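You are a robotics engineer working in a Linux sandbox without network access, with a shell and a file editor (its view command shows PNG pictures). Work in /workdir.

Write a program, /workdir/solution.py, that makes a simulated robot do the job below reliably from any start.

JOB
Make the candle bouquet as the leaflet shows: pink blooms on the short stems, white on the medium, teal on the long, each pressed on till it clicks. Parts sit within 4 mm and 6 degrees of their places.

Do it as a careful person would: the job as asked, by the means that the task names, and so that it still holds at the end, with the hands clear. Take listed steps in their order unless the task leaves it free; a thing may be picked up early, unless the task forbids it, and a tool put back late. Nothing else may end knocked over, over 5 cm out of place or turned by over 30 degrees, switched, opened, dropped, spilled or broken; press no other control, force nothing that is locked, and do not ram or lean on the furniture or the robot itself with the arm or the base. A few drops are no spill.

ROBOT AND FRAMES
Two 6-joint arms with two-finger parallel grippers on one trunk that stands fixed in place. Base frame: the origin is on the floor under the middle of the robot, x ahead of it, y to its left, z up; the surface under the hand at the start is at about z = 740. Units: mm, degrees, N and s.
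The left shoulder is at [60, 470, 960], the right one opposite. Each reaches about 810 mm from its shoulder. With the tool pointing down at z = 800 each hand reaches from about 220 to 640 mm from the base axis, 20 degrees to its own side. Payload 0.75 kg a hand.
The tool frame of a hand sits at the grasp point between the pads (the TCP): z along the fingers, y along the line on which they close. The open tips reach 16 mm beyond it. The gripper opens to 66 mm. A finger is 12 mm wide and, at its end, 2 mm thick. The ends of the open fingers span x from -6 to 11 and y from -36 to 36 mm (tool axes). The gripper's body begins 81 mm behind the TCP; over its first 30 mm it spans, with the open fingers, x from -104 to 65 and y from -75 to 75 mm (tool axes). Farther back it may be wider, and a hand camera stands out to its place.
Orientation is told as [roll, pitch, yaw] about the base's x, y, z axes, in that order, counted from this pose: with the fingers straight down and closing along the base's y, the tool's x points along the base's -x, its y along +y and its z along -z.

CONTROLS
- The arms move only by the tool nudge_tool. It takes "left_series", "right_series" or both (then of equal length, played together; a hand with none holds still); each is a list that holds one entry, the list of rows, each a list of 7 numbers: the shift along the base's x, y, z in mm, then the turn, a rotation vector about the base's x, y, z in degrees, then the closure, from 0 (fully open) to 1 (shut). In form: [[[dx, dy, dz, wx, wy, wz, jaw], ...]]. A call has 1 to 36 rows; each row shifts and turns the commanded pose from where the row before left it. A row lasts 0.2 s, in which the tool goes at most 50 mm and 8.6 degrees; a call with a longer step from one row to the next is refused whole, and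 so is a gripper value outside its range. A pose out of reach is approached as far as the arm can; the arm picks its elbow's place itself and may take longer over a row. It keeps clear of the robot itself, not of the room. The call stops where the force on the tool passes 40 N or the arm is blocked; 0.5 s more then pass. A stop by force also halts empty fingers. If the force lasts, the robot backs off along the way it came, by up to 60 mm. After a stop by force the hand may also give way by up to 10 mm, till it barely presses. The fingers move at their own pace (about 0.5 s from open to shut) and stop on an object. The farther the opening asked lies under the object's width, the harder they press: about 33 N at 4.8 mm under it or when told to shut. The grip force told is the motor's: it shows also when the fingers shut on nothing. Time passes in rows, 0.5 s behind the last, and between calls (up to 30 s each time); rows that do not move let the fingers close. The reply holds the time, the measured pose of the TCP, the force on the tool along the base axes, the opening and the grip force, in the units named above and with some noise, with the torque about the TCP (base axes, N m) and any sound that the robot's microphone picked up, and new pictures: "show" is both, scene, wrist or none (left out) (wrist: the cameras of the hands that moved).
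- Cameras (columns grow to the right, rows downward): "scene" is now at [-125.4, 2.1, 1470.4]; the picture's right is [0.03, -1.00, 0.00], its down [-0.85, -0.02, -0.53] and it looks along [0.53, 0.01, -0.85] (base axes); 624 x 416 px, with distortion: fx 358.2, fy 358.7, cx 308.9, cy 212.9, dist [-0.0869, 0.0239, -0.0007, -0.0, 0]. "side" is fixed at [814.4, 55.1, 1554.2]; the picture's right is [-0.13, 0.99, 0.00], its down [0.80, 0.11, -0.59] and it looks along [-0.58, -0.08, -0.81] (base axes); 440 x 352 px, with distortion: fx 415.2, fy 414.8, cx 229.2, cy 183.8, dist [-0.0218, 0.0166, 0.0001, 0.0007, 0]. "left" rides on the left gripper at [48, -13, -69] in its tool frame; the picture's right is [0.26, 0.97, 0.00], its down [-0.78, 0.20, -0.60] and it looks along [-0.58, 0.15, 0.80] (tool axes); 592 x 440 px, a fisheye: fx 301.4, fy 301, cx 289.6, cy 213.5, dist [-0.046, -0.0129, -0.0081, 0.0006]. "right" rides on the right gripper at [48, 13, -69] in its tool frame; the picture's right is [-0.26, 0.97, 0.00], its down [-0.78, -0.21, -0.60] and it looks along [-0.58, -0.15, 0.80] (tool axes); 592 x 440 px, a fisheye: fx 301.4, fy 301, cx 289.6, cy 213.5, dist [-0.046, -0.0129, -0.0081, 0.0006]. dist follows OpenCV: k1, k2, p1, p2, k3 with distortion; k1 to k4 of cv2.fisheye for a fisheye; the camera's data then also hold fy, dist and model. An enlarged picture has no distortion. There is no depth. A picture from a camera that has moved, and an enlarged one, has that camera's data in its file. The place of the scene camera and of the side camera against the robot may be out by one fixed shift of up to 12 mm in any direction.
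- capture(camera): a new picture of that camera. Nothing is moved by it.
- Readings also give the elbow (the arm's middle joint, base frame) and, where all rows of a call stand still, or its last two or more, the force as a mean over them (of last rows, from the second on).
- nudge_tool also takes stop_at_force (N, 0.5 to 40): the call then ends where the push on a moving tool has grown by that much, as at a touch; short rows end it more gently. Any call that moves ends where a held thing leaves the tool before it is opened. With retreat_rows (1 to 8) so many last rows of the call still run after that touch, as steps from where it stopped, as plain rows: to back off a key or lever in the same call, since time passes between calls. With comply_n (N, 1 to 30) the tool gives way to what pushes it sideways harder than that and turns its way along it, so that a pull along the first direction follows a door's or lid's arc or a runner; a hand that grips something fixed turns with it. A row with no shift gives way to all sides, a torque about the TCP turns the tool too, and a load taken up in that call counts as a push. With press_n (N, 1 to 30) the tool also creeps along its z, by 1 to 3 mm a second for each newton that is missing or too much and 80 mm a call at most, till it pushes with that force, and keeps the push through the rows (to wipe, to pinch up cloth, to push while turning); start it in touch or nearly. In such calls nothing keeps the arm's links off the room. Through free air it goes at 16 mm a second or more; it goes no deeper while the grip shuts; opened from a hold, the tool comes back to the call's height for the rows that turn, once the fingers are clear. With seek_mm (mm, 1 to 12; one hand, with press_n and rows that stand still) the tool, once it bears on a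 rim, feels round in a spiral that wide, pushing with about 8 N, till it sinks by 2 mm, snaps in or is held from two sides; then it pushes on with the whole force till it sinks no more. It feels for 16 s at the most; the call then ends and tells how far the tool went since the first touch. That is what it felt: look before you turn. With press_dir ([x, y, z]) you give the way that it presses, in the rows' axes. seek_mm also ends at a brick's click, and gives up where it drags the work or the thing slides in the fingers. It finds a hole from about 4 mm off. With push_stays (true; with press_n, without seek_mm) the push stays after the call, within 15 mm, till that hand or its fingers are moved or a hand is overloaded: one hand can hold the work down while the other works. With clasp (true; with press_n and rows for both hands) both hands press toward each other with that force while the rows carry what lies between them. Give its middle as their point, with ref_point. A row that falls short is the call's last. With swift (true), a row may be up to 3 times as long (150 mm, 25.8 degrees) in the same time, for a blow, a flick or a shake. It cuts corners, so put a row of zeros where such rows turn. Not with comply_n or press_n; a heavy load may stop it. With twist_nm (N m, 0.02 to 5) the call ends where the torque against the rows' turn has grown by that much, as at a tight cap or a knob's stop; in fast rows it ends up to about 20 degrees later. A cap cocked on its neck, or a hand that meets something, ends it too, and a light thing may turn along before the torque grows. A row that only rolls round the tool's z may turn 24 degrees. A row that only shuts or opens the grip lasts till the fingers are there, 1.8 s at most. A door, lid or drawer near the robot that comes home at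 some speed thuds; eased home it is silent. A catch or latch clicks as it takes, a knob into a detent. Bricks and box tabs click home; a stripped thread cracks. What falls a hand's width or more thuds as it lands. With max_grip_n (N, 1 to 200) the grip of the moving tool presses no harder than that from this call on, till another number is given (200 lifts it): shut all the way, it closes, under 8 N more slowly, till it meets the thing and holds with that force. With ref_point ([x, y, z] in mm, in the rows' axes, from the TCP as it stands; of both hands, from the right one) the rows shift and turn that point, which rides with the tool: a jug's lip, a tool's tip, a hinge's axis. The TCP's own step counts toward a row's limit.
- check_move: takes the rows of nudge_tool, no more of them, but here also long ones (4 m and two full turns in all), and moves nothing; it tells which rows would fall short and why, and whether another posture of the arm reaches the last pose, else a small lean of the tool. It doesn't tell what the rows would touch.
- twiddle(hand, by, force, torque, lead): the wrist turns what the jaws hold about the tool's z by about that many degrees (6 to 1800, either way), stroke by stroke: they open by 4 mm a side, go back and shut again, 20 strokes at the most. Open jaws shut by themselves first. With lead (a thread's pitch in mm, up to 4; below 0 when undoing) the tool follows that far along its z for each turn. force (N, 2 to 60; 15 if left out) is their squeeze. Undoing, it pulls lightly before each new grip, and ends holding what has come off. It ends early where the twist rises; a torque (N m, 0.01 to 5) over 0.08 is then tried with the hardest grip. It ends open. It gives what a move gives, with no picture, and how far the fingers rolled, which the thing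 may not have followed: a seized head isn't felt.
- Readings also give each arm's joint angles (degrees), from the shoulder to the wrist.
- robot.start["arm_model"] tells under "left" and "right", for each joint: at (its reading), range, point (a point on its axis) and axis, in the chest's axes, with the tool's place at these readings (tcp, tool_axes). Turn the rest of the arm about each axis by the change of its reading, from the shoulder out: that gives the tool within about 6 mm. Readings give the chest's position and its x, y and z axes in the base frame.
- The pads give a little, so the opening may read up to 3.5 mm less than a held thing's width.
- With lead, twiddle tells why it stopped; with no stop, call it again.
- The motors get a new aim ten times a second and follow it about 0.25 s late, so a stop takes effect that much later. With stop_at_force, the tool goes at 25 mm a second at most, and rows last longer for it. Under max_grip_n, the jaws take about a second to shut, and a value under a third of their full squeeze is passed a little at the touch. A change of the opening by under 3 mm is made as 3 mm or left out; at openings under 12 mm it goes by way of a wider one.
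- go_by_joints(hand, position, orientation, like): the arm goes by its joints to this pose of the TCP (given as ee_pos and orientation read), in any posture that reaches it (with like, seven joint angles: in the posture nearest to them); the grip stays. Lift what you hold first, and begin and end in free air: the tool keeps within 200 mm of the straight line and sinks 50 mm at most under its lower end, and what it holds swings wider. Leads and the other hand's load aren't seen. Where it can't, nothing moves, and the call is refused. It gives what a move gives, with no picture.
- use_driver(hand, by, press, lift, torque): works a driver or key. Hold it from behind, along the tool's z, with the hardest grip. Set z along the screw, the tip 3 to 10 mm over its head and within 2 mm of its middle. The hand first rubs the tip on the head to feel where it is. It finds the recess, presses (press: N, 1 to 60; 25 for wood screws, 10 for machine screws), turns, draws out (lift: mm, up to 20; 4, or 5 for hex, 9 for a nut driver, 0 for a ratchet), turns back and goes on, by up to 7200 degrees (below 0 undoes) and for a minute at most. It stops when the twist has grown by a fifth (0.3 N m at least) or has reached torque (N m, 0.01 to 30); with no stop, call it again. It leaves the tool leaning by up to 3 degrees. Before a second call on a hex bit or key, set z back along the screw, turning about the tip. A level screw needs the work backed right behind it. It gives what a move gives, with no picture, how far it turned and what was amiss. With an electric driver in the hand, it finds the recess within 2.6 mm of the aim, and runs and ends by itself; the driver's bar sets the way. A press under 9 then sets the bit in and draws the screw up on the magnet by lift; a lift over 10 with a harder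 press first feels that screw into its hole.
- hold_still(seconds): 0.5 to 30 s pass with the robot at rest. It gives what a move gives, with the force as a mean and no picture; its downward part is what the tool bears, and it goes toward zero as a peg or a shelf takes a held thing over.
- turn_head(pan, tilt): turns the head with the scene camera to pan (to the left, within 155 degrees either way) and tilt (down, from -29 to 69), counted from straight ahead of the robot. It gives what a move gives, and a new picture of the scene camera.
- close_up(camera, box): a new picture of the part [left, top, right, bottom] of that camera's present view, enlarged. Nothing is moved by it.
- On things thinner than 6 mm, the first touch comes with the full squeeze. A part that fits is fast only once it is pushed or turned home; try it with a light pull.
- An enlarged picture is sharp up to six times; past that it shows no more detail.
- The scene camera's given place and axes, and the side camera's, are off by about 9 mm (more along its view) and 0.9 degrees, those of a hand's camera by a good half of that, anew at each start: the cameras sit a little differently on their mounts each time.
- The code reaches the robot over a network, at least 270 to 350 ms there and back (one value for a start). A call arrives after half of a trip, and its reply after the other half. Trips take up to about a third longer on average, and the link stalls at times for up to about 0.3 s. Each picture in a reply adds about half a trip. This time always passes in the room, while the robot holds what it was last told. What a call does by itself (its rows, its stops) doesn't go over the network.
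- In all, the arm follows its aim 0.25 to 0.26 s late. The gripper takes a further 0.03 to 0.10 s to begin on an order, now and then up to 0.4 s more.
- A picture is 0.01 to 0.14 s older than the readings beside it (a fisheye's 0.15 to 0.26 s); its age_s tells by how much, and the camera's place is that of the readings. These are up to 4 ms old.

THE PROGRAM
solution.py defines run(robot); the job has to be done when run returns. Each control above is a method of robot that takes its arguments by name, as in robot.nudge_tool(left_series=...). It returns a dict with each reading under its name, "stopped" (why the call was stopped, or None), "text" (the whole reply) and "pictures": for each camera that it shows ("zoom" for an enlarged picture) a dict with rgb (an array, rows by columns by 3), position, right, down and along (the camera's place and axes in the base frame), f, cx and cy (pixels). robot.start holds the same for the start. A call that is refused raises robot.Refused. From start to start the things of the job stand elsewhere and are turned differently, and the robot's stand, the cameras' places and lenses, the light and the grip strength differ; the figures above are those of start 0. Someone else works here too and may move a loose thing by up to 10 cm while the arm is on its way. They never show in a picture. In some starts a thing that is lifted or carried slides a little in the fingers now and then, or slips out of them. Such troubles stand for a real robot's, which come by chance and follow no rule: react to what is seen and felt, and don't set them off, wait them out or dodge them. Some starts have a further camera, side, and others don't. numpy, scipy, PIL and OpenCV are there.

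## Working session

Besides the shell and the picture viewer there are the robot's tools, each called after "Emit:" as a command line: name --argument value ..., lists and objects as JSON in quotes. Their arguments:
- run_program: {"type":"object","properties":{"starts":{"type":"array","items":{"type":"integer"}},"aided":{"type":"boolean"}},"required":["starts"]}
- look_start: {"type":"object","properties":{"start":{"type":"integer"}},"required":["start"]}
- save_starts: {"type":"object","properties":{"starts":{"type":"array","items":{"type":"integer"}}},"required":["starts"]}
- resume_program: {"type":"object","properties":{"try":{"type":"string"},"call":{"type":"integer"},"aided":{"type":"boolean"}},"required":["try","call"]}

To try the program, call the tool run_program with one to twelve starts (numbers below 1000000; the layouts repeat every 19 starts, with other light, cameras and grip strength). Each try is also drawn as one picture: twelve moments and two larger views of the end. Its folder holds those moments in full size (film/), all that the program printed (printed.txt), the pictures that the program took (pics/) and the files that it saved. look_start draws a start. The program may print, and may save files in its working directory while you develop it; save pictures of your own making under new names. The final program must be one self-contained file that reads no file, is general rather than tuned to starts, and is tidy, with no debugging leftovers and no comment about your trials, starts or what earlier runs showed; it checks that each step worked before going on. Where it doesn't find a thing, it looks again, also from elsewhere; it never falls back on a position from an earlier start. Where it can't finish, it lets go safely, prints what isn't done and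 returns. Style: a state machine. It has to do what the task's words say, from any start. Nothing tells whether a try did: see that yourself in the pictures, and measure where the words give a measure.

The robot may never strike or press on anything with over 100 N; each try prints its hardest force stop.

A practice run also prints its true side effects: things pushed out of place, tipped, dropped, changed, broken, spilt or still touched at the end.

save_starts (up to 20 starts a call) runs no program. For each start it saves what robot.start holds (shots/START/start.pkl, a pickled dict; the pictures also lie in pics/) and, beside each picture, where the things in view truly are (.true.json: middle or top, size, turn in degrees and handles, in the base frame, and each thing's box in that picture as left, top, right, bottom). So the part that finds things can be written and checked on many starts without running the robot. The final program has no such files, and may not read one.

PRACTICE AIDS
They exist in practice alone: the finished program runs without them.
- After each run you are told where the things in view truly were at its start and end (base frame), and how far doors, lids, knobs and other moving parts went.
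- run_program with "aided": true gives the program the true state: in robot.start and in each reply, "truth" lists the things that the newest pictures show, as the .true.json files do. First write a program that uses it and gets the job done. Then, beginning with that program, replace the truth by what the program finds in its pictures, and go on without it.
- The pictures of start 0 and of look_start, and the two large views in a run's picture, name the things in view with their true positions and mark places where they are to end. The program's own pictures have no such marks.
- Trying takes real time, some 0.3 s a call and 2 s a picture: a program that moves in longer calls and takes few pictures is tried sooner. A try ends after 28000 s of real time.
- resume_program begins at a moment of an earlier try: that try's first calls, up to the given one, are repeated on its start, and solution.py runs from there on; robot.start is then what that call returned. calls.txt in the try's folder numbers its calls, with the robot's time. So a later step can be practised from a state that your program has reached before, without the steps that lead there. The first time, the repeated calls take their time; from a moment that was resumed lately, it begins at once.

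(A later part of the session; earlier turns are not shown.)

```bash
cd /workdir && cat src/h_job.py
```

```text
# ---------------------------------------------------------------- the job

PARK = {hand: inverse(hand, Pose([300, 400 * SIDE[hand], 1050], attitude(-20 * SIDE[hand], 0))) for hand in HANDS}
PRESS_FORCES = np.arange(4.0, 45.0, 3.0)
HARDEST_PRESS = 34.0
MOST_TROUBLES, MOST_SETBACKS = 24, 9


class State(enum.Enum):
    PREPARE = enum.auto()
    SURVEY = enum.auto()
    SEARCH = enum.auto()
    PLAN = enum.auto()
    FETCH = enum.auto()
    PLANT = enum.auto()
    CROWN = enum.auto()
    SET_DOWN = enum.auto()
    PUT_BACK = enum.auto()
    INSPECT = enum.auto()
    RECOVER = enum.auto()
    GIVE_UP = enum.auto()
    DONE = enum.auto()


class Job:
    """The state machine: each state is the method of its name and returns the next state."""

    def __init__(self, robot):
        self.robot, self.head, self.table = robot, Head(robot), Table()
        self.hands = {name: Hand(robot, name) for name in HANDS}
        self.steps, self.move, self.origin = leaflet_steps([1, 3]), None, None
        self.prepared, self.troubles = False, 0
        self.setbacks, self.attempt, self.posts = 0, None, []

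    def run(self):
        state = State.PREPARE
        while state is not State.DONE:
            try:
                note("==", state.name)  # DBG
                state = getattr(self, state.name.lower())()
            except (Trouble, self.robot.Refused) as trouble:
                print("Trouble:", trouble)
                self.troubles, self.setbacks = self.troubles + 1, self.setbacks + 1
                state = State.RECOVER if self.troubles < MOST_TROUBLES and self.setbacks < MOST_SETBACKS else State.GIVE_UP

    # ---- getting about

    def travel(self, hand, q):
        hand.leave()
        other = self.hands[OTHER[hand.name]]
        solids = self.table.solids() + arm_solids(other.name, other.pose)
        for stop in plan_route(hand.name, hand.q, q, hand.spheres(), solids):
            hand.swing(stop)

    def travel_to(self, hand, tool):
        goal = hand.reading_for(tool)
        self.travel(hand, inverse(hand.name, goal if reaches(hand.name, goal) else tool))

    def park(self):
        for hand in sorted(self.hands.values(), key=lambda hand: hand.part is not None):
            if np.abs(hand.q - PARK[hand.name]).max() > 4:
                self.travel(hand, PARK[hand.name])

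    def carrier(self):
        return next((hand for hand in self.hands.values() if hand.part), None)

    def check_hold(self, hand):
        if not hand.holds():
            raise Trouble(f"the {hand.part} part has left the {hand.name} hand")

    def let_go(self, hand, visit, stations):
        """Opens the fingers and leaves along these stations of the visit."""
        shift = hand.tool.p - visit.tool(2).p
        hand.grip(visit.approach.opening)
        hand.part, hand.exits = None, [Pose(visit.tool(station).p + shift, hand.pose.R) for station in stations[::-1]]
        hand.leave()

    def step_done(self):
        self.table.put(self.move.part, self.move.hole)
        self.setbacks, self.attempt, self.posts, self.table.failed = 0, None, [], []
        return State.SURVEY

    # ---- looking

    def prepare(self):
        """Sets the cameras right: the head's by the planter's level top, the hands' by their fingers, and all to one another."""
        self.park()
        self.head.face(tilt=HEAD_TILT + 5 * np.sin(2 * self.setbacks))
        seen = self.find_planter_again()
        self.head.correct(seen, standing(seen))
        self.table.planter, self.table.rack = standing(seen), None
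        self.head.optics.balance(self.head.view, self.table.planter(PLAIN_TOP))
        self.look_over_table()
        shift = np.mean([self.align(hand) for hand in self.hands.values()], axis=0)
        self.head.correct(Pose(), Pose(shift))
        self.table.planter, self.table.rack, self.table.loose = self.table.planter.shifted(shift), None, {}
        self.prepared, self.setbacks, self.posts = True, 0, []
        return State.SURVEY

    def align(self, hand):
        """Sets a hand's camera right, and gives how far it sees the planter from where the head does."""
        planter = self.table.planter
        hand.grip(0.0)
        hand.empty_width = hand.width
        note("empty", hand.width)  # DBG
        hand.grip(FULL_OPENING)
        self.take_post(hand, planter.p[None], self.table.solids(), [], margin=55.0)
        hand.calibrate()
        view = hand.zoom(around(planter.p, 120, -60, 10))
        seen = fit_planter(view, planter, self.table.free_holes(), 60, 3.0)
        if seen is None or not hand.calibrated:
            raise Trouble(f"the {hand.name} hand's camera doesn't show its fingers and the planter clearly")
        hand.optics.balance(view, seen(PLAIN_TOP))
        offset = (hand.level_by(seen).p - planter.p) * [1, 1, 0]
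        note("offset", hand.name, seen.p - planter.p, offset, rotvec(hand.trim), hand.optics.gains)  # DBG
        self.park()
        return offset

    def take_post(self, hand, targets, solids, other_eyes, margin=30.0):
        """Brings a hand's camera to where it sees the targets; after a setback, to another place than before."""
        tried = [eye for name, eye in self.posts[-4:] if name == hand.name and self.setbacks]
        post = plan_watch(hand.name, solids, targets, other_eyes, tried, margin)
        if post is None:
            raise Trouble(f"the {hand.name} hand finds no place to look from")
        self.posts.append((hand.name, post(-CAMERA_DISTANCE * CAMERA_AXIS[hand.name])))
        self.travel_to(hand, post)

    def find_planter_again(self):
        """The planter as the head sees it: where it was before, else wherever it stands now."""
        table = self.table
        for search in (False, True):
            guess = find_planter(self.head.panorama()) if search else table.planter
            seen = guess and fit_planter(self.head.zoom(around(guess.p, 100, -60, 10)), guess, table.free_holes(), 14, 1.0)
            if seen:
                turn = azimuth_of(seen.R[:, 0]) - azimuth_of((table.planter or seen).R[:, 0])
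                return seen @ Pose(R=rot([0, 0, wrap(turn, 90) - turn]))
        raise Trouble("the planter isn't seen")

    def look_over_table(self):
        table, view = self.table, self.head.panorama()
        table.leaflet = find_leaflet(view) or table.leaflet
        table.rack = table.rack or find_rack(view)
        if table.rack is None:
            raise Trouble("the rack of stems isn't seen")
        table.note_blooms(view)
        survey_truth(self)  # DBG

    def find_stray_stems(self):
        """A stem that is out of the hand and unaccounted for may stand in the rack or in its hole."""
        table = self.table

        def stands(kind, foot):
            lacking = table.spare(kind) - any(hand.part == kind for hand in self.hands.values())
            return lacking > 0 and stem_stands(self.head.zoom(around(foot, 30, 30, STEM_LENGTH[kind])), kind, foot)

        for kind, holes in self.steps[::2]:
            for hole in holes:
                if hole not in table.planted and stands(kind, table.stem_foot(hole)):
                    table.put(kind, hole)
        for slot, kind in enumerate(RACK_ORDER):
            if slot not in table.racked and stands(kind, table.slot(slot)):
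                table.racked[slot] = kind

    def survey(self):
        self.park()
        self.table.planter = standing(self.find_planter_again())
        self.look_over_table()
        self.find_stray_stems()
        return State.PLAN

    def search(self):
        """Looks with the hands at the part of the table that the bouquet hides from the head."""
        table, known = self.table, len(self.table.loose)
        behind = table.planter.p + 110 * unit((table.planter.p - self.head.eye) * [1, 1, 0]) + (DISC_HEIGHT - PLANTER_HEIGHT) * UP
        for hand in sorted(self.hands.values(), key=lambda hand: np.linalg.norm(behind - SHOULDER[hand.name]))[::(-1) ** self.setbacks]:
            hand.grip(FULL_OPENING)
            self.take_post(hand, behind[None], table.solids(), [], margin=45.0)
            table.note_blooms(hand.look())
            self.park()
            table.note_blooms(self.head.panorama())
            if len(table.loose) > known:
                return State.PLAN
        raise Trouble("a part that is needed isn't seen anywhere")

    def inspect(self):
        """Looks whether each bloom that the head can see still sits on its stem."""
        table = self.table
        view = self.head.zoom(around(table.planter.p, 80, 40, 140))
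        for hole in sorted(table.crowned):
            seat, colour = table.seat(hole), BLOOM_FOR[table.planted[hole]]
            likeness = bloom_likeness(view, colour, seat + shifts_across(view, seat, 7, 1.0)).max()
            note("inspect", hole, colour, likeness)  # DBG
            if likeness < 0.1 and not table.hides(seat + DISC_HEIGHT * UP, self.head.eye, 8.0, ("hole", hole)):
                table.crowned.remove(hole)
                raise Trouble(f"a {colour} bloom isn't on its stem")
        print("The bouquet is finished.")
        return State.DONE

    # ---- choosing

    def plan(self):
        table, eye = self.table, self.head.eye
        if self.carrier():
            return self.plan_again()
        if not table.planted:
            self.steps = min((leaflet_steps(diagonal) for diagonal in ([1, 3], [2, 4])), key=lambda steps: plan_cost(plan_steps(table, steps, eye)))
        plan = plan_steps(table, self.steps, eye)
        if not plan:
            return State.INSPECT
        part, move, _ = plan[0]
        if not table.sources(part):
            return State.SEARCH
        self.move = self.needed_shift(plan) or move
        if self.move is None:
            raise Trouble(f"no way is found to bring a {part} part to its place")
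        note("move", self.move.part, self.move.hand, self.move.source, self.move.hole, self.move.pick.tilt, self.move.pick.azimuth, self.move.place.azimuth, self.move.cost)  # DBG
        self.attempt = self.move.pick
        return State.FETCH

    def needed_shift(self, plan):
        """A move that gets a bloom out now from where it would be hard to reach when its turn comes."""
        for part, move, table in plan:
            cost = move.cost if move else NO_WAY
            if part not in STEM_LENGTH and cost > 7:
                for source in [move.source] if move else table.sources(part):
                    shift = plan_shift(self.table, source)
                    if shift and shift.cost + 2 < cost:
                        return shift
        return None

    def plan_again(self):
        """Goes on with the part in the hand; it is put back if it can't get to its place or keeps failing to."""
        move = self.move
        place = move.place if move.hole is None else plan_placing(self.table, move, self.head.eye)
        if place is None or self.setbacks % 4 == 0:
            return State.PUT_BACK
        move.place = place
        return self.placing_state()

    def placing_state(self):
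        self.attempt = self.move.place
        return State.PLANT if self.move.part in STEM_LENGTH else State.SET_DOWN if self.move.hole is None else State.CROWN

    # ---- handling

    def fetch(self):
        move, hand = self.move, self.hands[self.move.hand]
        part, visit, stem = move.part, move.pick, move.part in STEM_LENGTH
        hand.grip(visit.approach.first_opening)
        self.travel_to(hand, visit.tool(0))
        seen = spot_racked_stem(hand, self.table, move.source[1]) if stem else see_bloom(hand, part, visit.approach.foot, 36)
        if seen is None or (not stem and np.linalg.norm((seen.p - visit.approach.foot)[:2]) > 27 + 10 * self.setbacks):
            raise Trouble(f"the {part} part isn't where it was seen")
        for station, enough in ((0, 15.0), (1, 0.0), (2, 2.0), (2, 2.0), (2, 2.5), (2, 4.0)):
            seen = hand.level_by(seen)
            goal = hand.eased(visit.tool(station, seen.p), visit.azimuth)
            note("station", station, "seen", seen.p, "planned", visit.approach.foot, "miss", goal.minus(hand.tool), "trim", rotvec(hand.trim))  # DBG
            there = np.linalg.norm(goal.p - hand.tool.p) < enough
            if station == 2 and there:
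                break
            if station == 0 and (there or not reaches(hand.name, hand.reading_for(goal))):
                continue
            if station > 0:
                hand.grip(visit.approach.opening)
                hand.exits = (hand.exits + [hand.pose])[:2]
            hand.go(goal, within=(6.0, 2.5, 1.5)[station], stride=6.0 if station == 2 else 16.0)
            seen = see_stem(hand, part, seen, max(RACK_HEIGHT, STEM_LENGTH[part] - 85)) if stem else see_bloom(hand, part, seen.p, 8 if station else 12)
            if seen is None:
                raise Trouble(f"the {part} part isn't seen ahead of the fingers")
        else:
            raise Trouble(f"the fingers don't come to rest round the {part} part")
        hand.grip(0.0)
        held = hand.tool.inv() @ seen
        hand.part, hand.held = part, held.shifted([0, -held([0, 0, grip_height(part)])[1], 0])
        note("width", hand.width)  # DBG
        if not hand.holds(1.0 if stem else 35.0):
            self.let_go(hand, visit, (1, 0))
            raise Trouble(f"the fingers don't close on the {part} part")
        self.origin = hand.pose @ hand.held
        self.table.take(move.source)
        hand.exits = [hand.pose.shifted(height * UP) for height in (visit.approach.stations[3, 1], SLOT_DEPTH + 5)]
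        hand.leave()
        self.check_hold(hand)
        return self.placing_state()

    def plant(self):
        move, hand = self.move, self.hands[self.move.hand]
        visit, hole = move.place, move.place.approach.foot
        entry, depth = visit.approach.stations[0, 1], -visit.approach.stations[2, 1]

        def at(height, drift):
            lean = stem_lean(height)
            tool = Pose(R=attitude(visit.azimuth, visit.tilt + lean))
            return hand.bringing(tool, hole + height * UP - drift, rot(-lean * heading(visit.azimuth + 90)) @ UP)

        self.travel_to(hand, at(entry, 0))
        self.check_hold(hand)
        lookout = Lookout(self, hand)
        for height in [h for h in (70.0, 28.0) if h < entry - 15] + [HOVER] * 7:
            if not lookout.measure() and height == HOVER:
                raise Trouble("the held stem isn't seen from two sides")
            miss = hand.load.p + lookout.drift - hole - height * UP
            note("miss", height, miss, angle_between(hand.load.R[:, 2], UP))  # DBG
            if np.linalg.norm(miss[:2]) < 1.3 and abs(miss[2]) < 3 and angle_between(hand.load.R[:, 2], UP) < 1.5:
                break
            hand.exits = [hand.reading_for(at(entry, lookout.drift))]
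            hand.go(at(height, lookout.drift), within=2.5 if height > HOVER else 1.0, stride=10.0)
        if np.linalg.norm(miss[:2]) > 2.5:
            raise Trouble("the stem doesn't come to rest over its hole")
        hand.exits.append(hand.pose)
        for height in (-10.0, -depth):
            for _ in range(3):
                hand.line(hand.reading_for(at(height, lookout.drift)), 3.0)
                miss = hand.load.p + lookout.drift - hole - height * UP
                note("sink", height, miss, hand.force)  # DBG
                if miss[2] < 3:
                    break
            if miss[2] > 5 or (height > -depth and not lookout.sees_entered()):
                raise Trouble("the stem doesn't go into its hole")
        self.let_go(hand, visit, (3, 4))
        height = lookout.standing_height()
        note("standing", height)  # DBG
        if height is None or height > 3:
            raise Trouble("the stem isn't seen standing on the bottom of its hole")
        return self.step_done()

    def crown(self):
        move, table, hand = self.move, self.table, self.hands[self.move.hand]
        visit, kind = move.place, table.planted[move.hole]
        seat_height = STEM_LENGTH[kind] - PEG_LENGTH
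        stem = None
        for back in visit.tilt - 30 + np.array([0, 18, -18]):
            self.travel_to(hand, visit.tool(0, visit.approach.foot - back * heading(visit.azimuth)))
            self.check_hold(hand)
            stem = spot_planted_stem(hand, kind, Pose(table.stem_foot(move.hole)))
            if stem:
                break
        if not see_held_bloom(hand):
            raise Trouble("the bloom isn't seen well between the fingers")
        hand.exits = [hand.pose]
        for gap, enough in ((26, 0.0), (14, 1.2), (14, 1.2), (14, 1.2), (14, 1.5), (14, 2.0), (14, 2.5)):
            if stem is None:
                raise Trouble("the stem's top isn't seen")
            stem = hand.level_by(stem)
            goal = hand.bringing(visit.tool(1), stem([0, 0, seat_height]) + (PEG_LENGTH + gap) * UP)
            miss = goal.minus(hand.tool)
            note("miss", gap, miss, "trim", rotvec(hand.trim))  # DBG
            if np.linalg.norm(miss[:2]) < enough and abs(miss[2]) < 3 and np.linalg.norm(miss[3:]) < 2:
                break
            hand.go(goal, within=1.2, stride=10.0)
            stem = see_stem(hand, kind, stem, seat_height - 45)
        else:
            raise Trouble("the bloom doesn't come to rest over its stem")
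        hand.exits.append(hand.pose)
        seat = stem([0, 0, seat_height])
        aim = hand.reading_for(hand.bringing(visit.tool(1), seat))
        hand_truth(self, hand, "above")  # DBG
        hand.line(aim.shifted(2 * UP), 3.0)
        self.press(hand, aim)
        self.let_go(hand, visit, (3, 4))
        seen = see_bloom(hand, move.part, seat, 10)
        note("seated", seen and seen.p - seat)  # DBG
        if seen is None:
            raise Trouble("the bloom isn't seen on its stem")
        return self.step_done()

    def press(self, hand, aim):
        """Presses the held bloom home, harder and harder, till it clicks."""
        hand.sounds = ""
        note("engaged", hand.pose.minus(aim), hand.force)  # DBG
        for force in PRESS_FORCES:
            hand.push(aim, force)
            note("press", force, hand.pose.minus(aim), hand.force, hand.sounds)  # DBG
            blocked = force > 8 and hand.pose.p[2] - aim.p[2] > 6
            if hand.heard_click() or blocked or np.linalg.norm(hand.force) > HARDEST_PRESS:
                break
        hand.relax()
        if not hand.heard_click():
            raise Trouble("the bloom doesn't click home")

    def set_down(self):
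        hand, visit = self.hands[self.move.hand], self.move.place
        self.travel_to(hand, visit.tool(0))
        self.check_hold(hand)
        hand.exits = [hand.pose]
        hand.go(hand.bringing(visit.tool(1), visit.approach.foot * [1, 1, 0] + (self.origin.p[2] + 14) * UP))
        self.lower_onto_table(hand)
        self.let_go(hand, visit, (3, 4))
        return State.SURVEY

    def lower_onto_table(self, hand):
        """Goes down in small steps till the hand no longer follows."""
        lag, start = 0.0, hand.pose
        for _ in range(16):
            goal = Pose([*start.p[:2], hand.pose.p[2] - 3], start.R)
            hand.line(goal)
            lag = 0.6 * lag + max(hand.pose.p[2] - goal.p[2], 0)
            note("lower", hand.pose.p, lag, hand.force)  # DBG
            if lag > 4.5:
                break

    def put_back(self):
        """Returns the part in the hand to where it was taken from; the next survey tells whether it stands there."""
        hand, visit = self.carrier(), self.move.pick
        stem = hand.part in STEM_LENGTH
        if not stem:
            see_held_bloom(hand)
        home = self.origin @ hand.held.inv()
        self.travel(hand, inverse(hand.name, home.shifted(visit.approach.stations[3, 1] * UP)))
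        hand.exits = [hand.pose]
        for height in SLOT_DEPTH + np.array([10, 3, -3, -14]) if stem else (10, 1):
            hand.settle(home.shifted(height * UP), 1.0, 3.0)
            note("back", height, hand.pose.minus(home.shifted(height * UP)), hand.force, hand.width)  # DBG
        self.let_go(hand, visit, (1, 0))
        return State.SURVEY

    # ---- trouble

    def recover(self):
        """Backs out, takes note of a part that is lost, and makes the way that failed less likely to be chosen again."""
        for hand in self.hands.values():
            hand.play([np.zeros(6)])
            if hand.part and not hand.holds():
                hand.part = None
            hand.leave()
        if self.attempt:
            self.table.failed.append((self.move.hand, self.attempt))
            self.attempt = None
        return State.SURVEY if self.prepared else State.PREPARE

    def give_up(self):
        for action in (self.recover, self.put_back, self.put_back, self.park):
            try:
                if action != self.put_back or self.carrier():
                    action()
            except (Trouble, self.robot.Refused) as trouble:
                print("Trouble:", trouble)
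        left = [f"{part} {'stem' if part in STEM_LENGTH else 'bloom'}" for part, holes in self.steps for hole in holes if not self.table.has(part, hole)]
        print("Not done:", ", ".join(left) or "the last check")
        return State.DONE


class Lookout:
    """Watches a held stem over the planter with the other hand's camera and the head's, each judged against the planter."""

    def __init__(self, job, holder):
        self.job, self.holder, self.watcher = job, holder, job.hands[OTHER[holder.name]]
        self.table, self.hole, self.kind = job.table, job.move.place.approach.foot, holder.part
        self.drift, self.found, self.planters = np.zeros(3), False, {}
        self.shown = min(STEM_GRIP[self.kind] - 16, 75)
        visit = job.move.place
        solids = self.table.solids() + [solid for station in (0, 2, 4) for solid in arm_solids(holder.name, visit.tool(station))]
        self.watcher.grip(FULL_OPENING)
        job.take_post(self.watcher, self.hole + np.outer([8, 20, 35, 50], UP), solids, [job.head.eye])

    def views(self, low, high):
        """Pictures of the planter and of the room between two heights over the hole, all in the table's frame."""
        planter, views = self.table.planter, []
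        points = np.vstack([around(planter.p, 85, -45, 0), around(self.hole, 25, low, high)])
        for camera, reach, tilt in ((self.job.head, 8, 0.3), (self.watcher, 45, 3.0)):
            known = self.planters.get(camera)
            view = camera.zoom(points if known is None else (known @ planter.inv())(points))
            seen = fit_planter(view, known or planter, self.table.free_holes(), 0 if known else reach, 0.3 if known else tilt)
            if seen is None:
                raise Trouble("the planter isn't where it was seen")
            self.planters[camera] = seen
            views.append(view.within(seen @ planter.inv()))
        return views

    def fit(self, views, held, shifts, spread):
        """The stem's fit near this place in the hand; None unless both cameras show it, as one alone leaves its distance open."""
        guess = (self.holder.tool @ held).shifted(self.drift)
        guess, _ = best_shift(views, stem_outlines(STEM_LENGTH[self.kind], high=42, spacing=3.0), [guess], shifts, gap=2.5)
        fit = fit_stem(views, self.kind, guess, spread, 0, self.shown, [4, 3, 2, 1.5, 1, 1])
        return fit if fit.share > 0.35 and np.trace(fit.covariance[:2, :2]) < 0.5 else None

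    def search(self, views):
        """Finds the stem, which may have slid down or swung between the fingers."""
        fits = {}
        for swing in (0, -9, 9, -18, 18, -28, 28):
            held = Pose(R=rot([0, swing, 0])) @ self.holder.held
            fit = self.fit(views, held, shift_grid(34, 2.0, np.arange(-32, 21, 4)), [6, 6, 6, 4, 4, 1])
            if fit:
                fits[fit] = held
                if fit.share > 0.8:
                    break
        if not fits:
            return None
        fit = best_of(list(fits))
        self.holder.held = fits[fit]
        return fit

    def measure(self):
        """Whether the stem is seen. Then drift leads from the holder's idea of its place to the table's frame."""
        holder = self.holder
        height = holder.load.p[2] + self.drift[2] - self.hole[2]
        views = self.views(height - (10 if self.found else 25), height + 75)
        fit = (self.found and self.fit(views, holder.held, shift_grid(6, 1.0, (-4, -2, 0, 2, 4)), [3, 3, 3, 1.5, 1.5, 1])) or self.search(views)
        self.found = fit is not None
        if self.found:
            holder.retrim(turn_onto(holder.load.R[:, 2], fit.pose.R[:, 2]))
            self.drift = fit.pose.p - holder.load.p
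            note("drift", self.drift, "share", fit.share, "trim", rotvec(holder.trim))  # DBG
            stem_truth(self.job, self.kind, fit.pose)  # DBG
        return self.found

    def sees_entered(self):
        """Whether the held stem's shaft runs down into the hole."""
        guess = self.holder.load.shifted(self.drift)
        sunk = self.hole[2] - guess.p[2]
        fit = fit_stem(self.views(0, 60), self.kind, guess, [2, 2, 0.5, 2, 2, 1], sunk + 2, self.shown)
        return fit.share > 0.3 and np.linalg.norm(fit.pose([0, 0, sunk])[:2] - self.hole[:2]) < 2.2

    def standing_height(self):
        """How far the stem that was let go stands above the bottom of its hole; None if it isn't there."""
        length, guess = STEM_LENGTH[self.kind], Pose(self.hole - HOLE_DEPTH * UP)
        views = self.views(0, length)
        found, _ = best_shift(views, stem_outlines(length, length - 30), [guess], shift_grid(4, 1.0, np.arange(-2, 32)), gap=1.5)
        fit = fit_stem(views, self.kind, found, [2, 2, 2, 1.5, 1.5, 1], HOLE_DEPTH + 2)
        return fit.pose.p[2] - guess.p[2] if fit.share > 0.3 else None


def standing(planter):
    """The planter's pose put level on the table."""
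    return Pose([*planter.p[:2], TABLE_Z + PLANTER_HEIGHT], rot([0, 0, azimuth_of(planter.R[:, 0])]))


def run(robot):
    Job(robot).run()
```

```bash
cd /workdir && sed -n 120,230p runs/031_start59/notes.txt | cut -c1-220; cat runs/031_start59/printed.txt
```

```text
[115 238s] width 43.8
[117 242s] == CROWN
[120 248s] top match 1.0
[120 248s] stem [-1.46  1.73  5.02  2.35 -2.17 -0.  ] 100 0.98 [0.92 0.4  0.34 0.26 0.57 1.  ]
[121 248s] bloom [-0.82  0.13  0.37  0.86  0.41 -0.  ] 106 0.89 [0.13 0.1  0.05 0.25 0.32 1.  ]
[121 248s] held change [-1.75  0.55  0.32 -0.73 -0.11  0.61]
[121 248s] miss 26 [ 13.58  10.51 -12.21   2.82  -1.79  -0.3 ] trim [ 0.23  2.16 -0.87]
[125 254s] stem [-1.   -0.74  1.37 -0.11  0.23 -0.  ] 100 0.95 [0.77 0.29 0.26 0.19 0.49 1.  ]
[125 254s] miss 14 [ -0.56  -1.07 -11.54  -0.08   0.15  -0.1 ] trim [ 0.25  1.91 -0.89]
[128 258s] stem [-0.24  0.02 -0.29  0.03 -0.03 -0.  ] 100 0.95 [0.81 0.3  0.23 0.2  0.52 1.  ]
[128 258s] miss 14 [-0.76 -0.4  -1.03 -0.    0.04  0.4 ] trim [ 0.26  1.95 -0.89]
[128 258s]    truth above [ 0.  0. 74.] tilts 0 0 world err [-2.62  5.01  5.92]
[129 261s] engaged [-0.34  0.1   3.23  0.3  -0.1   0.2 ] [0.2 1.8 3. ]
[130 263s] press 4.0 [-0.44 -1.6   0.83 -0.2   0.31 -0.2 ] [-3.38 -4.03  4.53] 
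[131 265s] press 7.0 [-0.14 -0.6   0.33 -0.1   0.13 -0.  ] [-2.14 -2.72  9.11] 
[132 267s] press 10.0 [ 0.16 -0.8   0.13 -0.03  0.17 -0.34] [-2.2  -2.59 14.08] 
[133 268s] press 13.0 [ 0.36 -1.1   0.13  0.03  0.21 -0.57] [-0.08  0.33 15.78] 
[134 270s] press 16.0 [ 0.26 -0.6  -0.07  0.15  0.16 -0.5 ] [-0.53 -0.89 18.36] 
[135 272s]    reply nudge_tool None snap
[135 272s] press 19.0 [-0.04 -0.8  -1.17  0.    0.42 -0.6 ] [-0.25 -0.04 19.28] snap
[140 279s] bloom [-0.82  0.13  0.18 -0.22  2.18 -0.  ] 71 0.96 [0.73 0.37 0.42 0.59 0.57 1.  ]
[140 279s] seated [-0.09 -0.3   0.91]
[140 279s] == SURVEY
[142 285s] planter [ 0.01 -0.   -0.22  0.1  -0.06 -0.  ] 187 0.99
[144 285s] survey planter [445.14 -53.03] 85.0 rack [366.91 170.32] -2 leaflet (array([646., -16.]), -7) [('w', 404, 58), ('t', 312, -196), ('p', 562, 16), ('w', 576, -60)]
[145 285s]    errors [('pl', [2, 8]), ('lo', [6, 5]), ('wh', [4, 9]), ('te', [-1, 10]), ('pi', [4, 6]), ('wh', [0, 3])]
[145 285s] == PLAN
[145 285s] move pink left ('loose', 2) 2 35.0 -77.13 -58.08 5.31
[145 285s] == FETCH
[149 300s] bloom [-0.1   1.19  1.04  0.98 -0.2   0.  ] 71 0.96 [0.48 0.99 0.6  0.93 0.93 1.  ]
[149 300s] station 0 seen [563.2   10.84 746.99] planned [562.  16. 740.] miss [ 0.44 -5.27  7.89  1.14 -0.19 -0.04] trim [-4.17  1.13  1.68]
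[149 300s] station 1 seen [563.2   10.84 746.99] planned [562.  16. 740.] miss [  4.9  -24.76 -32.11  -3.73  -1.3   -0.02] trim [-4.17  1.13  1.68]
[152 304s] bloom [-0.2   0.32  0.36 -0.02  0.09  0.  ] 71 0.96 [0.27 0.53 0.21 0.51 0.52 1.  ]
[152 304s] station 2 seen [560.94  10.74 746.83] planned [562.  16. 740.] miss [ -0.06  -0.86 -23.57  -2.21  -0.78  -0.15] trim [-4.24  1.13  1.74]
[156 310s] bloom [ 0.86 -0.48 -0.32 -0.71 -1.63 -0.01] 85 0.73 [0.08 0.11 0.06 0.36 0.25 1.  ]
[156 310s] station 2 seen [561.22  10.5  746.47] planned [562.  16. 740.] miss [ 1.62  1.2   0.87  2.27 -0.96 -0.12] trim [-3.2   2.17  0.73]
[160 315s] bloom [-0.41 -0.44  0.17  0.07  1.64 -0.  ] 104 0.9 [0.11 0.12 0.05 0.31 0.27 1.  ]
[160 315s] station 2 seen [560.89   9.92 746.19] planned [562.  16. 740.] miss [-1.41 -0.98 -2.11 -2.94  1.1   0.16] trim [-4.41  1.77  1.76]
[164 320s] bloom [ 0.62  0.77  0.3  -0.05 -1.59 -0.  ] 95 0.78 [0.09 0.11 0.06 0.37 0.26 1.  ]
[164 320s] station 2 seen [560.93  10.7  746.41] planned [562.  16. 740.] miss [ 2.73  4.   -0.19  3.01 -0.88  0.34] trim [-3.29  2.13  0.69]
[168 326s] bloom [-0.24 -0.32 -0.2   0.04  0.24 -0.  ] 100 0.87 [0.13 0.11 0.06 0.32 0.31 1.  ]
[168 326s] Trouble: the fingers don't come to rest round the pink part
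[168 326s] == RECOVER
[172 332s] == SURVEY
[175 340s] planter [-0.04  0.01 -0.16  0.11 -0.05  0.02] 187 0.99
[177 340s] survey planter [445.1  -53.03] 85.0 rack [366.91 170.32] -2 leaflet (array([646.,  -9.]), -7) [('w', 404, 58), ('t', 312, -196), ('p', 564, 16), ('w', 576, -60)]
[178 340s]    errors [('pl', [2, 8]), ('lo', [7, 0]), ('wh', [4, 9]), ('te', [-1, 10]), ('pi', [3, 6]), ('wh', [0, 3])]
[178 340s] == PLAN
[178 340s] move pink left ('loose', 2) 2 40.0 -67.01 -58.09 7.27
[178 340s] == FETCH
[182 355s] bloom [-1.65  1.43  1.37  0.34  2.04  0.  ] 72 0.96 [0.58 0.94 0.59 0.87 0.89 1.  ]
[182 355s] station 0 seen [566.86  13.25 746.44] planned [564.  16. 740.] miss [ 1.55 -4.24  6.34  0.2   1.86 -0.4 ] trim [-4.6   1.04  1.87]
[182 355s] station 1 seen [566.86  13.25 746.44] planned [564.  16. 740.] miss [  9.36 -22.65 -33.66   0.2    1.86  -0.4 ] trim [-4.6   1.04  1.87]
[185 359s] bloom [-0.07  0.49  0.39  0.37  0.02 -0.  ] 70 0.96 [0.32 0.51 0.21 0.5  0.51 1.  ]
[185 359s] station 2 seen [564.02  12.   746.41] planned [564.  16. 740.] miss [ -1.18  -1.5  -23.69   0.27   0.16   0.16] trim [-4.49  0.68  1.8 ]
[187 362s] bloom [ 0.67 -1.13 -0.15 -0.67 -0.64 -0.  ] 100 0.86 [0.11 0.13 0.05 0.32 0.27 1.  ]
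[187 362s] station 2 seen [564.3   11.2  745.76] planned [564.  16. 740.] miss [-0.2  -1.1  -2.14 -0.28 -0.49 -0.28] trim [-4.27  1.55  1.55]
[190 365s] bloom [ 0.48 -1.18 -0.32  0.19  0.15 -0.  ] 99 0.85 [0.09 0.13 0.06 0.33 0.26 1.  ]
[190 365s] station 2 seen [564.12  11.33 745.78] planned [564.  16. 740.] miss [-0.38  0.53 -0.72  0.26  0.08  0.22] trim [-4.31  1.31  1.61]
[191 368s] width 43.8
[193 372s] == CROWN
[197 379s] top match 1.0
[197 379s] stem [ 0.16 -1.08 -0.15 -0.6   0.27 -0.  ] 101 0.97 [0.59 0.81 0.33 0.51 0.38 1.  ]
[198 379s] bloom [-0.74  1.42 -0.18  4.16  2.89 -0.  ] 107 0.91 [0.09 0.1  0.05 0.28 0.26 1.  ]
[198 379s] held change [-0.12  0.12  0.34  0.18  0.06 -0.14]
[198 379s] miss 26 [ 15.19 -25.71 -10.25  -0.82  -0.06  -0.25] trim [-4.73  1.69  1.95]
[200 382s] stem [-1.27  0.76  1.02  0.21  0.35 -0.  ] 88 0.99 [0.46 0.64 0.24 0.42 0.3  1.  ]
[200 382s] miss 14 [-2.82 -2.29 -9.04  0.27 -0.12 -0.12] trim [-4.86  1.33  2.08]
[204 387s] stem [ 0.25  0.2   0.17 -0.15 -0.18 -0.  ] 101 0.99 [0.47 0.59 0.2  0.4  0.31 1.  ]
[204 387s] miss 14 [-0.78  0.75 -1.77 -0.01  0.07  0.05] trim [-4.81  1.55  2.03]
[204 387s]    truth above [ 0.  0. 76.] tilts 1 0 world err [3.11 0.67 5.  ]
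[205 391s] engaged [-1.12  0.95  2.57 -0.2  -0.12  0.19] [ 0.9 -1.5  1.9]
[206 393s] press 4.0 [-1.02  0.85  0.27  0.42  0.21  0.05] [-4.08  6.41  4.  ] 
[207 395s] press 7.0 [-0.82  0.25 -0.13  0.21  0.16 -0.11] [-3.02  5.06  8.83] 
[208 396s] press 10.0 [-0.92 -0.15 -0.33  0.09 -0.02 -0.25] [-1.92  2.64 12.41] 
[209 398s] press 13.0 [-1.02 -0.35 -0.33  0.22 -0.02 -0.28] [-1.62  2.47 15.94] 
[210 400s]    reply nudge_tool None snap
[210 400s] press 16.0 [-0.92 -0.25 -1.43  0.17  0.04 -0.15] [-1.03  2.23 18.9 ] snap
[215 407s] bloom [-1.56  1.26  1.4  -0.    1.39 -0.  ] 71 0.96 [0.5  0.56 0.39 0.63 0.64 1.  ]
[215 407s] seated [1.03 4.2  0.43]
[215 407s] == SURVEY
[217 414s] planter [ 0.03 -0.01 -0.2   0.12 -0.06 -0.01] 174 0.93
[219 414s] survey planter [445.13 -53.04] 85.0 rack [366.91 170.32] -2 leaflet (array([646.,  -9.]), -7) [('w', 404, 58), ('t', 312, -196), ('w', 576, -60)]
[220 414s]    errors [('pl', [2, 8]), ('lo', [7, 0]), ('wh', [4, 9]), ('te', [-1, 10]), ('wh', [0, 3])]
[220 414s] == PLAN
[220 414s] move medium left ('slot', 2) 3 50.0 -62.31 -68.37 2.58
[220 414s] == FETCH
[223 428s] rack shift [-10.  18.  10.] 2.18
[223 428s] stem [ 18.03 -25.74  -6.4   -1.61  -2.22   0.01] 131 0.94 [1.46 2.44 0.36 1.28 0.77 1.  ]
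[223 428s] station 0 seen [459.78 163.57 746.02] planned [457.46 167.16 745.  ] miss [ 3.44 -4.86  6.22 -1.17 -2.76  0.28] trim [-4.1   3.96  0.95]
[223 428s] station 1 seen [459.78 163.57 746.02] planned [457.46 167.16 745.  ] miss [ 14.6  -26.11 -44.78  -1.17  -2.76   0.28] trim [-4.1   3.96  0.95]
[226 434s] stem [-2.07  3.43 -0.22  1.26  1.    0.  ] 139 0.99 [0.65 1.12 0.07 0.58 0.34 1.  ]
[226 434s] station 2 seen [457.48 163.55 749.97] planned [457.46 167.16 745.  ] miss [  9.18 -22.95 -10.73   1.47   0.82  -0.1 ] trim [-4.26  2.39  1.25]
[229 438s] stem [-0.45  0.51  0.13  0.33  0.1  -0.  ] 140 1.0 [0.59 0.97 0.12 0.51 0.31 1.  ]
[229 438s] station 2 seen [454.67 162.02 750.66] planned [457.46 167.16 745.  ] miss [-2.73 -0.38  0.86  0.38  0.17 -0.18] trim [-4.22  2.05  1.2 ]
[231 440s] stem [ 0.18  0.2  -0.27 -0.08 -0.08 -0.  ] 138 0.98 [0.62 0.96 0.11 0.51 0.33 1.  ]
[231 440s] station 2 seen [454.73 162.35 750.38] planned [457.46 167.16 745.  ] miss [-0.07 -0.45 -1.02  0.06  0.1  -0.23] trim [-4.2   2.16  1.18]
[232 443s] width 4.8
[234 446s] == PLANT
[240 461s] planter [-0.38  0.15  0.31 -0.   -0.03 -0.04] 175 0.93
[241 461s] planter [-0.48 -6.19  2.37 -2.01 -2.27  0.47] 137 0.9
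[241 461s] stem [ 0.71  0.38 -1.99  1.16 -1.77  0.02] 211 0.98 [0.12 0.12 0.15 0.2  0.2  1.  ]
[241 461s] drift [-2.07  4.55 -5.93] share 0.98 trim [-5.5   2.63  2.76]
[241 461s]    stem error [-0.85 -0.55  0.1 ] tilt 8.79 9
[241 461s] miss 70.0 [-0.26  7.6  23.83] 8.79
[243 465s] planter [ 0.31 -0.06 -0.36  0.04 -0.02  0.03] 173 0.92
[244 465s] planter [-0.13  0.18  0.05  0.01 -0.02 -0.01] 135 0.89
[244 465s] stem [ 0.75  0.18 -2.    0.23  0.08  0.  ] 204 0.95 [0.09 0.14 0.13 0.18 0.16 1.  ]
[244 465s] drift [-2.19  4.37 -5.89] share 0.95 trim [-5.51  2.88  2.75]
[244 465s]    stem error [-0.22 -0.97  0.84] tilt 6.25 6
[244 465s] miss 28.0 [-0.31  1.81 39.21] 6.25
Trouble: the fingers don't come to rest round the pink part
Trouble: the left arm's move ended early: stopped in row 5 (left hand): the force on the tool passed its limit at 40 N (the readings are from after the stop); the commanded pose is now the measured one
Trouble: the left arm's move ended early: stopped in row 4 (left hand): the held thing left the tool; the commanded pose is now the measured one
Trouble: the left arm's move ended early: stopped in row 5 (left hand): the force on the tool passed its limit at 40 N (the readings are from after the stop); the commanded pose is now the measured one
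Trouble: the left arm's move ended early: stopped in row 4 (left hand): the held thing left the tool; the commanded pose is now the measured one
The bouquet is finished.
cpu 82 calls 533 time 942.8
```

```bash
cd /workdir && grep -n "Trouble\|== \|move \|reply" runs/031_start59/notes.txt | sed -n 30,200p | cut -c1-230
```

```text
200:[215 407s] == SURVEY
204:[220 414s] == PLAN
205:[220 414s] move medium left ('slot', 2) 3 50.0 -62.31 -68.37 2.58
206:[220 414s] == FETCH
218:[234 446s] == PLANT
258:[263 487s] == SURVEY
262:[269 500s] == PLAN
263:[269 500s] move medium left ('slot', 3) 1 35.0 -59.51 -63.94 0.14
264:[269 500s] == FETCH
276:[283 529s] == PLANT
310:[307 566s] == SURVEY
314:[313 578s] == PLAN
315:[313 578s] move white left ('loose', 0) 1 30.0 -80.14 -53.94 0.91
316:[313 578s] == FETCH
326:[326 604s] == CROWN
342:[340 627s]    reply nudge_tool None snap
346:[345 634s] == SURVEY
350:[350 640s] == PLAN
351:[350 640s] move white right ('loose', 1) 3 40.0 83.47 22.13 5.66
352:[350 640s] == FETCH
364:[365 668s] == CROWN
380:[380 695s]    reply nudge_tool None snap
384:[385 702s] == SURVEY
388:[390 707s] == PLAN
389:[390 707s] move long left ('slot', 4) 0 35.0 -47.09 -48.63 1.72
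390:[390 707s] == FETCH
402:[405 737s]    reply nudge_tool stopped in row 5 (left hand): the force on the tool passed its limit at 40 N (the readings are from after the stop); the commanded pose is now the measured one None
403:[405 737s] Trouble: the left arm's move ended early: stopped in row 5 (left hand): the force on the tool passed its limit at 40 N (the readings are from after the stop); the commanded pose is now the measured one
404:[405 737s] == RECOVER
405:[407 739s] == SURVEY
406:[408 741s]    reply nudge_tool stopped in row 4 (left hand): the held thing left the tool; the commanded pose is now the measured one None
407:[408 741s] Trouble: the left arm's move ended early: stopped in row 4 (left hand): the held thing left the tool; the commanded pose is now the measured one
408:[408 741s] == RECOVER
409:[410 744s] == SURVEY
413:[417 748s] == PLAN
414:[417 748s] move long left ('slot', 4) 0 35.0 -17.09 -48.63 2.42
415:[417 748s] == FETCH
427:[431 776s]    reply nudge_tool stopped in row 5 (left hand): the force on the tool passed its limit at 40 N (the readings are from after the stop); the commanded pose is now the measured one None
428:[431 776s] Trouble: the left arm's move ended early: stopped in row 5 (left hand): the force on the tool passed its limit at 40 N (the readings are from after the stop); the commanded pose is now the measured one
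429:[431 776s] == RECOVER
430:[433 778s] == SURVEY
431:[434 781s]    reply nudge_tool stopped in row 4 (left hand): the held thing left the tool; the commanded pose is now the measured one None
432:[434 781s] Trouble: the left arm's move ended early: stopped in row 4 (left hand): the held thing left the tool; the commanded pose is now the measured one
433:[434 781s] == RECOVER
434:[436 783s] == SURVEY
438:[443 787s] == PLAN
439:[443 787s] move long left ('slot', 4) 0 35.0 -72.09 -48.63 3.31
440:[443 787s] == FETCH
453:[459 820s] == PLANT
487:[485 858s] == SURVEY
491:[491 870s] == PLAN
492:[491 870s] move teal right ('loose', 0) 0 40.0 77.4 32.27 0.82
493:[491 870s] == FETCH
504:[506 901s] == CROWN
520:[522 930s]    reply nudge_tool None snap
524:[527 937s] == SURVEY
528:[532 943s] == PLAN
529:[532 943s] == INSPECT
```

```bash
cd /workdir && sed -n 384,490p runs/031_start59/notes.txt | cut -c1-200
```

```text
[385 702s] == SURVEY
[387 707s] planter [ 0.    0.   -0.21  0.11 -0.05 -0.01] 145 0.87
[389 707s] survey planter [445.13 -53.02] 85.0 rack [366.91 170.32] -2 leaflet (array([646.,  -9.]), -7) [('t', 312, -196)]
[390 707s]    errors [('pl', [2, 8]), ('lo', [7, 0]), ('te', [-1, 10])]
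[390 707s] == PLAN
[390 707s] move long left ('slot', 4) 0 35.0 -47.09 -48.63 1.72
[390 707s] == FETCH
[393 717s] rack shift [4. 4. 0.] 1.98
[393 717s] stem [ 2.26 -9.99  2.99 -4.87 -1.39  0.  ] 143 1.0 [2.42 1.91 0.47 0.74 0.95 1.  ]
[393 717s] station 0 seen [549.98 173.04 744.1 ] planned [548. 164. 745.] miss [ 4.73 10.06  6.4  -4.86 -2.18  0.02] trim [-5.94  5.26  2.84]
[393 717s] station 1 seen [549.98 173.04 744.1 ] planned [548. 164. 745.] miss [ 21.07  -7.52 -44.6   -4.86  -2.18   0.02] trim [-5.94  5.26  2.84]
[397 724s] stem [-2.89  0.92  0.72  0.71  1.45 -0.  ] 149 0.97 [1.03 1.03 0.07 0.44 0.44 1.  ]
[397 724s] station 2 seen [548.97 170.13 747.92] planned [548. 164. 745.] miss [ 16.07 -21.87 -10.48   0.72   1.26  -0.02] trim [-6.36  3.76  3.27]
[399 727s] stem [ 0.07 -0.17 -0.09  0.1   0.08  0.  ] 138 0.96 [0.96 0.98 0.05 0.4  0.4  1.  ]
[399 727s] station 2 seen [546.7  166.94 749.47] planned [548. 164. 745.] miss [-2.6  -3.86  3.57  0.25  0.51  0.01] trim [-6.36  3.63  3.28]
[402 730s] stem [-0.01 -0.16 -0.06 -0.18 -0.28  0.  ] 139 0.97 [1.04 0.93 0.04 0.4  0.45 1.  ]
[402 730s] station 2 seen [546.11 167.15 749.41] planned [548. 164. 745.] miss [-0.89  1.05  0.41 -0.22 -0.32  0.23] trim [-6.3   3.94  3.21]
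[403 734s] width 5.5
[405 737s]    reply nudge_tool stopped in row 5 (left hand): the force on the tool passed its limit at 40 N (the readings are from after the stop); the commanded pose is now the measured one None
[405 737s] Trouble: the left arm's move ended early: stopped in row 5 (left hand): the force on the tool passed its limit at 40 N (the readings are from after the stop); the commanded pose is now the 
[405 737s] == RECOVER
[407 739s] == SURVEY
[408 741s]    reply nudge_tool stopped in row 4 (left hand): the held thing left the tool; the commanded pose is now the measured one None
[408 741s] Trouble: the left arm's move ended early: stopped in row 4 (left hand): the held thing left the tool; the commanded pose is now the measured one
[408 741s] == RECOVER
[410 744s] == SURVEY
[412 748s] planter [ 0.01 -0.   -0.22  0.11 -0.05  0.  ] 145 0.87
[414 748s] survey planter [445.14 -53.03] 85.0 rack [366.91 170.32] -2 leaflet (array([646., -16.]), -7) [('t', 312, -196)]
[415 748s]    errors [('pl', [2, 8]), ('te', [-1, 10])]
[417 748s] == PLAN
[417 748s] move long left ('slot', 4) 0 35.0 -17.09 -48.63 2.42
[417 748s] == FETCH
[420 758s] rack shift [-4.  0. -5.] 1.83
[420 758s] stem [-1.24 11.72  2.85  4.82 -1.32 -0.02] 135 0.96 [2.95 0.95 0.43 0.39 1.19 1.  ]
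[420 758s] station 0 seen [538.68 160.81 742.8 ] planned [548. 164. 745.] miss [-9.31 -3.29  7.8   3.85 -1.59 -0.09] trim [-2.28  3.75  0.25]
[420 758s] station 1 seen [538.68 160.81 742.8 ] planned [548. 164. 745.] miss [ 13.63 -10.35 -43.2    3.85  -1.59  -0.09] trim [-2.28  3.75  0.25]
[424 765s] stem [-3.63  1.75  0.74  0.67  1.32  0.  ] 151 0.98 [1.47 0.31 0.07 0.14 0.63 1.  ]
[424 765s] station 2 seen [538.64 162.28 745.92] planned [548. 164. 745.] miss [ 26.04  -4.62 -10.48   0.81   1.33   0.04] trim [-2.07  2.3   0.13]
[426 768s] stem [0.27 0.36 0.1  0.12 0.2  0.  ] 133 0.93 [1.4  0.34 0.04 0.14 0.57 1.  ]
[426 768s] station 2 seen [538.86 159.62 747.49] planned [548. 164. 745.] miss [ 0.96 -1.78  2.69 -0.04 -0.06 -0.03] trim [-2.02  2.07  0.1 ]
[428 770s] stem [-0.38 -0.36 -0.27  0.    0.09  0.  ] 135 0.92 [1.45 0.34 0.05 0.15 0.62 1.  ]
[428 770s] station 2 seen [538.68 159.25 747.22] planned [548. 164. 745.] miss [-0.52 -0.65 -0.48 -0.16  0.18  0.25] trim [-2.04  1.98  0.12]
[429 773s] width 6.0
[431 776s]    reply nudge_tool stopped in row 5 (left hand): the force on the tool passed its limit at 40 N (the readings are from after the stop); the commanded pose is now the measured one None
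[431 776s] Trouble: the left arm's move ended early: stopped in row 5 (left hand): the force on the tool passed its limit at 40 N (the readings are from after the stop); the commanded pose is now the 
[431 776s] == RECOVER
[433 778s] == SURVEY
[434 781s]    reply nudge_tool stopped in row 4 (left hand): the held thing left the tool; the commanded pose is now the measured one None
[434 781s] Trouble: the left arm's move ended early: stopped in row 4 (left hand): the held thing left the tool; the commanded pose is now the measured one
[434 781s] == RECOVER
[436 783s] == SURVEY
[438 787s] planter [-0.01  0.   -0.21  0.12 -0.06 -0.  ] 145 0.87
[440 787s] survey planter [445.13 -53.02] 85.0 rack [366.91 170.32] -2 leaflet (array([646., -16.]), -7) [('t', 312, -196)]
[441 787s]    errors [('pl', [2, 8]), ('te', [-1, 10])]
[443 787s] == PLAN
[443 787s] move long left ('slot', 4) 0 35.0 -72.09 -48.63 3.31
[443 787s] == FETCH
[446 798s] rack shift [-6. -4.  5.] 1.99
[446 798s] stem [  5.79 -14.21  -2.23  -2.39  -0.89  -0.  ] 139 0.98 [1.17 3.46 0.47 1.32 0.45 1.  ]
[446 798s] station 0 seen [545.12 153.01 744.91] planned [548. 164. 745.] miss [ -1.26 -11.71  10.51  -2.31  -1.99  -0.02] trim [-1.99  4.52 -0.03]
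[448 801s] stem [-1.36  3.06  2.06 -0.24  0.06  0.  ] 140 0.94 [0.67 1.84 0.32 0.73 0.27 1.  ]
[448 801s] station 1 seen [543.05 156.41 746.96] planned [548. 164. 745.] miss [  4.86 -19.75 -51.04  -0.32  -0.11   0.18] trim [-2.09  4.74  0.04]
[451 806s] stem [-0.33  1.21  0.16  0.71  0.08 -0.  ] 144 0.97 [0.69 1.67 0.07 0.72 0.3  1.  ]
[451 806s] station 2 seen [543.37 155.83 749.39] planned [548. 164. 745.] miss [  9.47 -26.47 -10.51   0.61  -0.04  -0.25] trim [-1.98  4.04 -0.03]
[454 810s] stem [-1.46  3.05 -0.08  1.49  0.72  0.  ] 137 0.97 [0.54 1.42 0.06 0.61 0.23 1.  ]
[454 810s] station 2 seen [540.86 154.65 750.75] planned [548. 164. 745.] miss [-2.74 -1.75  1.55  1.33  0.76  0.19] trim [-2.17  2.4   0.14]
[456 813s] stem [ 1.58 -1.74 -0.19 -0.96 -0.6  -0.  ] 140 0.97 [0.57 1.34 0.04 0.59 0.25 1.  ]
[456 813s] station 2 seen [540.29 154.51 750.71] planned [548. 164. 745.] miss [-0.81 -0.09  0.51 -1.03 -0.37  0.06] trim [-1.94  3.49 -0.04]
[457 816s] width 6.0
[459 820s] == PLANT
[464 832s] planter [-0.24  0.13  0.09  0.05 -0.02 -0.03] 144 0.87
[465 832s] planter [-0.44 -4.34  3.9  -2.63 -1.87  0.67] 145 0.91
[465 832s] stem [-0.45  0.11 -0.24  2.38 -1.73  0.04] 216 0.97 [0.14 0.12 0.15 0.24 0.21 1.  ]
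[465 832s] drift [-0.04  7.19 -4.15] share 0.97 trim [-4.23  4.13  1.59]
[465 832s]    stem error [-0.07  0.01  0.74] tilt 11.67 11
[465 832s] miss 70.0 [ 2.91 14.42 54.34] 11.67
[468 837s] planter [ 0.13 -0.12 -0.09 -0.   -0.01  0.03] 145 0.87
[469 837s] planter [ 0.    0.19 -0.04 -0.03 -0.02 -0.02] 144 0.91
[469 837s] stem [ 0.19 -0.11 -2.44  0.61 -0.07  0.02] 201 0.91 [0.09 0.12 0.14 0.19 0.14 1.  ]
[469 837s] drift [-0.01  6.8  -4.51] share 0.91 trim [-4.61  4.54  1.85]
[469 837s]    stem error [-0.02 -0.43  0.6 ] tilt 5.66 6
[469 837s] miss 28.0 [-1.67  0.18 41.97] 5.66
[471 841s] planter [ 0.07  0.02 -0.17  0.01 -0.02 -0.01] 143 0.86
[472 841s] planter [-0.    0.1  -0.03  0.01  0.01  0.01] 139 0.87
[472 841s] stem [-0.41  0.09 -1.52 -0.16  0.12 -0.  ] 208 0.95 [0.08 0.09 0.14 0.13 0.11 1.  ]
[472 841s] drift [-0.16  7.22 -4.03] share 0.95 trim [-4.45  4.51  1.73]
[472 841s]    stem error [-0.22 -0.3  -0.04] tilt 2.3 2
[472 841s] miss 7.0 [-0.28  0.3  21.03] 2.3
[475 846s] planter [-0.19 -0.03 -0.02 -0.03 -0.01 -0.01] 144 0.87
[476 846s] planter [-0.02 -0.    0.02 -0.02  0.02  0.02] 135 0.85
[476 846s] stem [-0.15  0.21 -1.77 -0.11  0.12  0.  ] 198 0.9 [0.07 0.09 0.13 0.15 0.1  1.  ]
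[476 846s] drift [-0.06  7.67 -3.81] share 0.9 trim [-4.32  4.5   1.64]
[476 846s]    stem error [0.05 0.11 0.7 ] tilt 0.16 0
[476 846s] miss 7.0 [-0.01  0.89 -0.3 ] 0.16
[477 849s] sink -10.0 [0.41 0.21 0.4 ] [ 1.3 -1.7  2.7]
[478 849s] planter [ 0.06 -0.1   0.03 -0.02  0.05 -0.  ] 137 0.83
[479 849s] planter [ 0.02  0.02 -0.04  0.    0.   -0.01] 133 0.84
[479 849s] stem [ 0.12  0.04 -0.    0.11 -0.12  0.  ] 154 0.92 [0.11 0.14 0.5  0.17 0.13 1.  ]
[480 853s] sink -25.0 [-0.19  0.61  0.2 ] [ 1.2 -1.6  2.5]
[484 858s] planter [ 0.1   0.08  0.01  0.01 -0.04 -0.  ] 140 0.84
[485 858s] planter [-0.01 -0.2   0.14 -0.01 -0.06  0.01] 140 0.88
[485 858s] stem [ 0.44  0.16  0.02  0.04 -0.02  0.  ] 354 0.98 [0.14 0.14 0.08 0.07 0.07 1.  ]
[485 858s] standing 0.02
[485 858s] == SURVEY
[488 870s] planter [ 0.    0.01 -0.22  0.12 -0.05  0.01] 130 0.86
[490 870s] survey planter [445.13 -53.02] 85.0 rack [366.91 170.32] -2 leaflet (array([646.,  -9.]), -7) [('t', 312, -196)]
[491 870s]    errors [('pl', [2, 8]), ('te', [-1, 10])]
```

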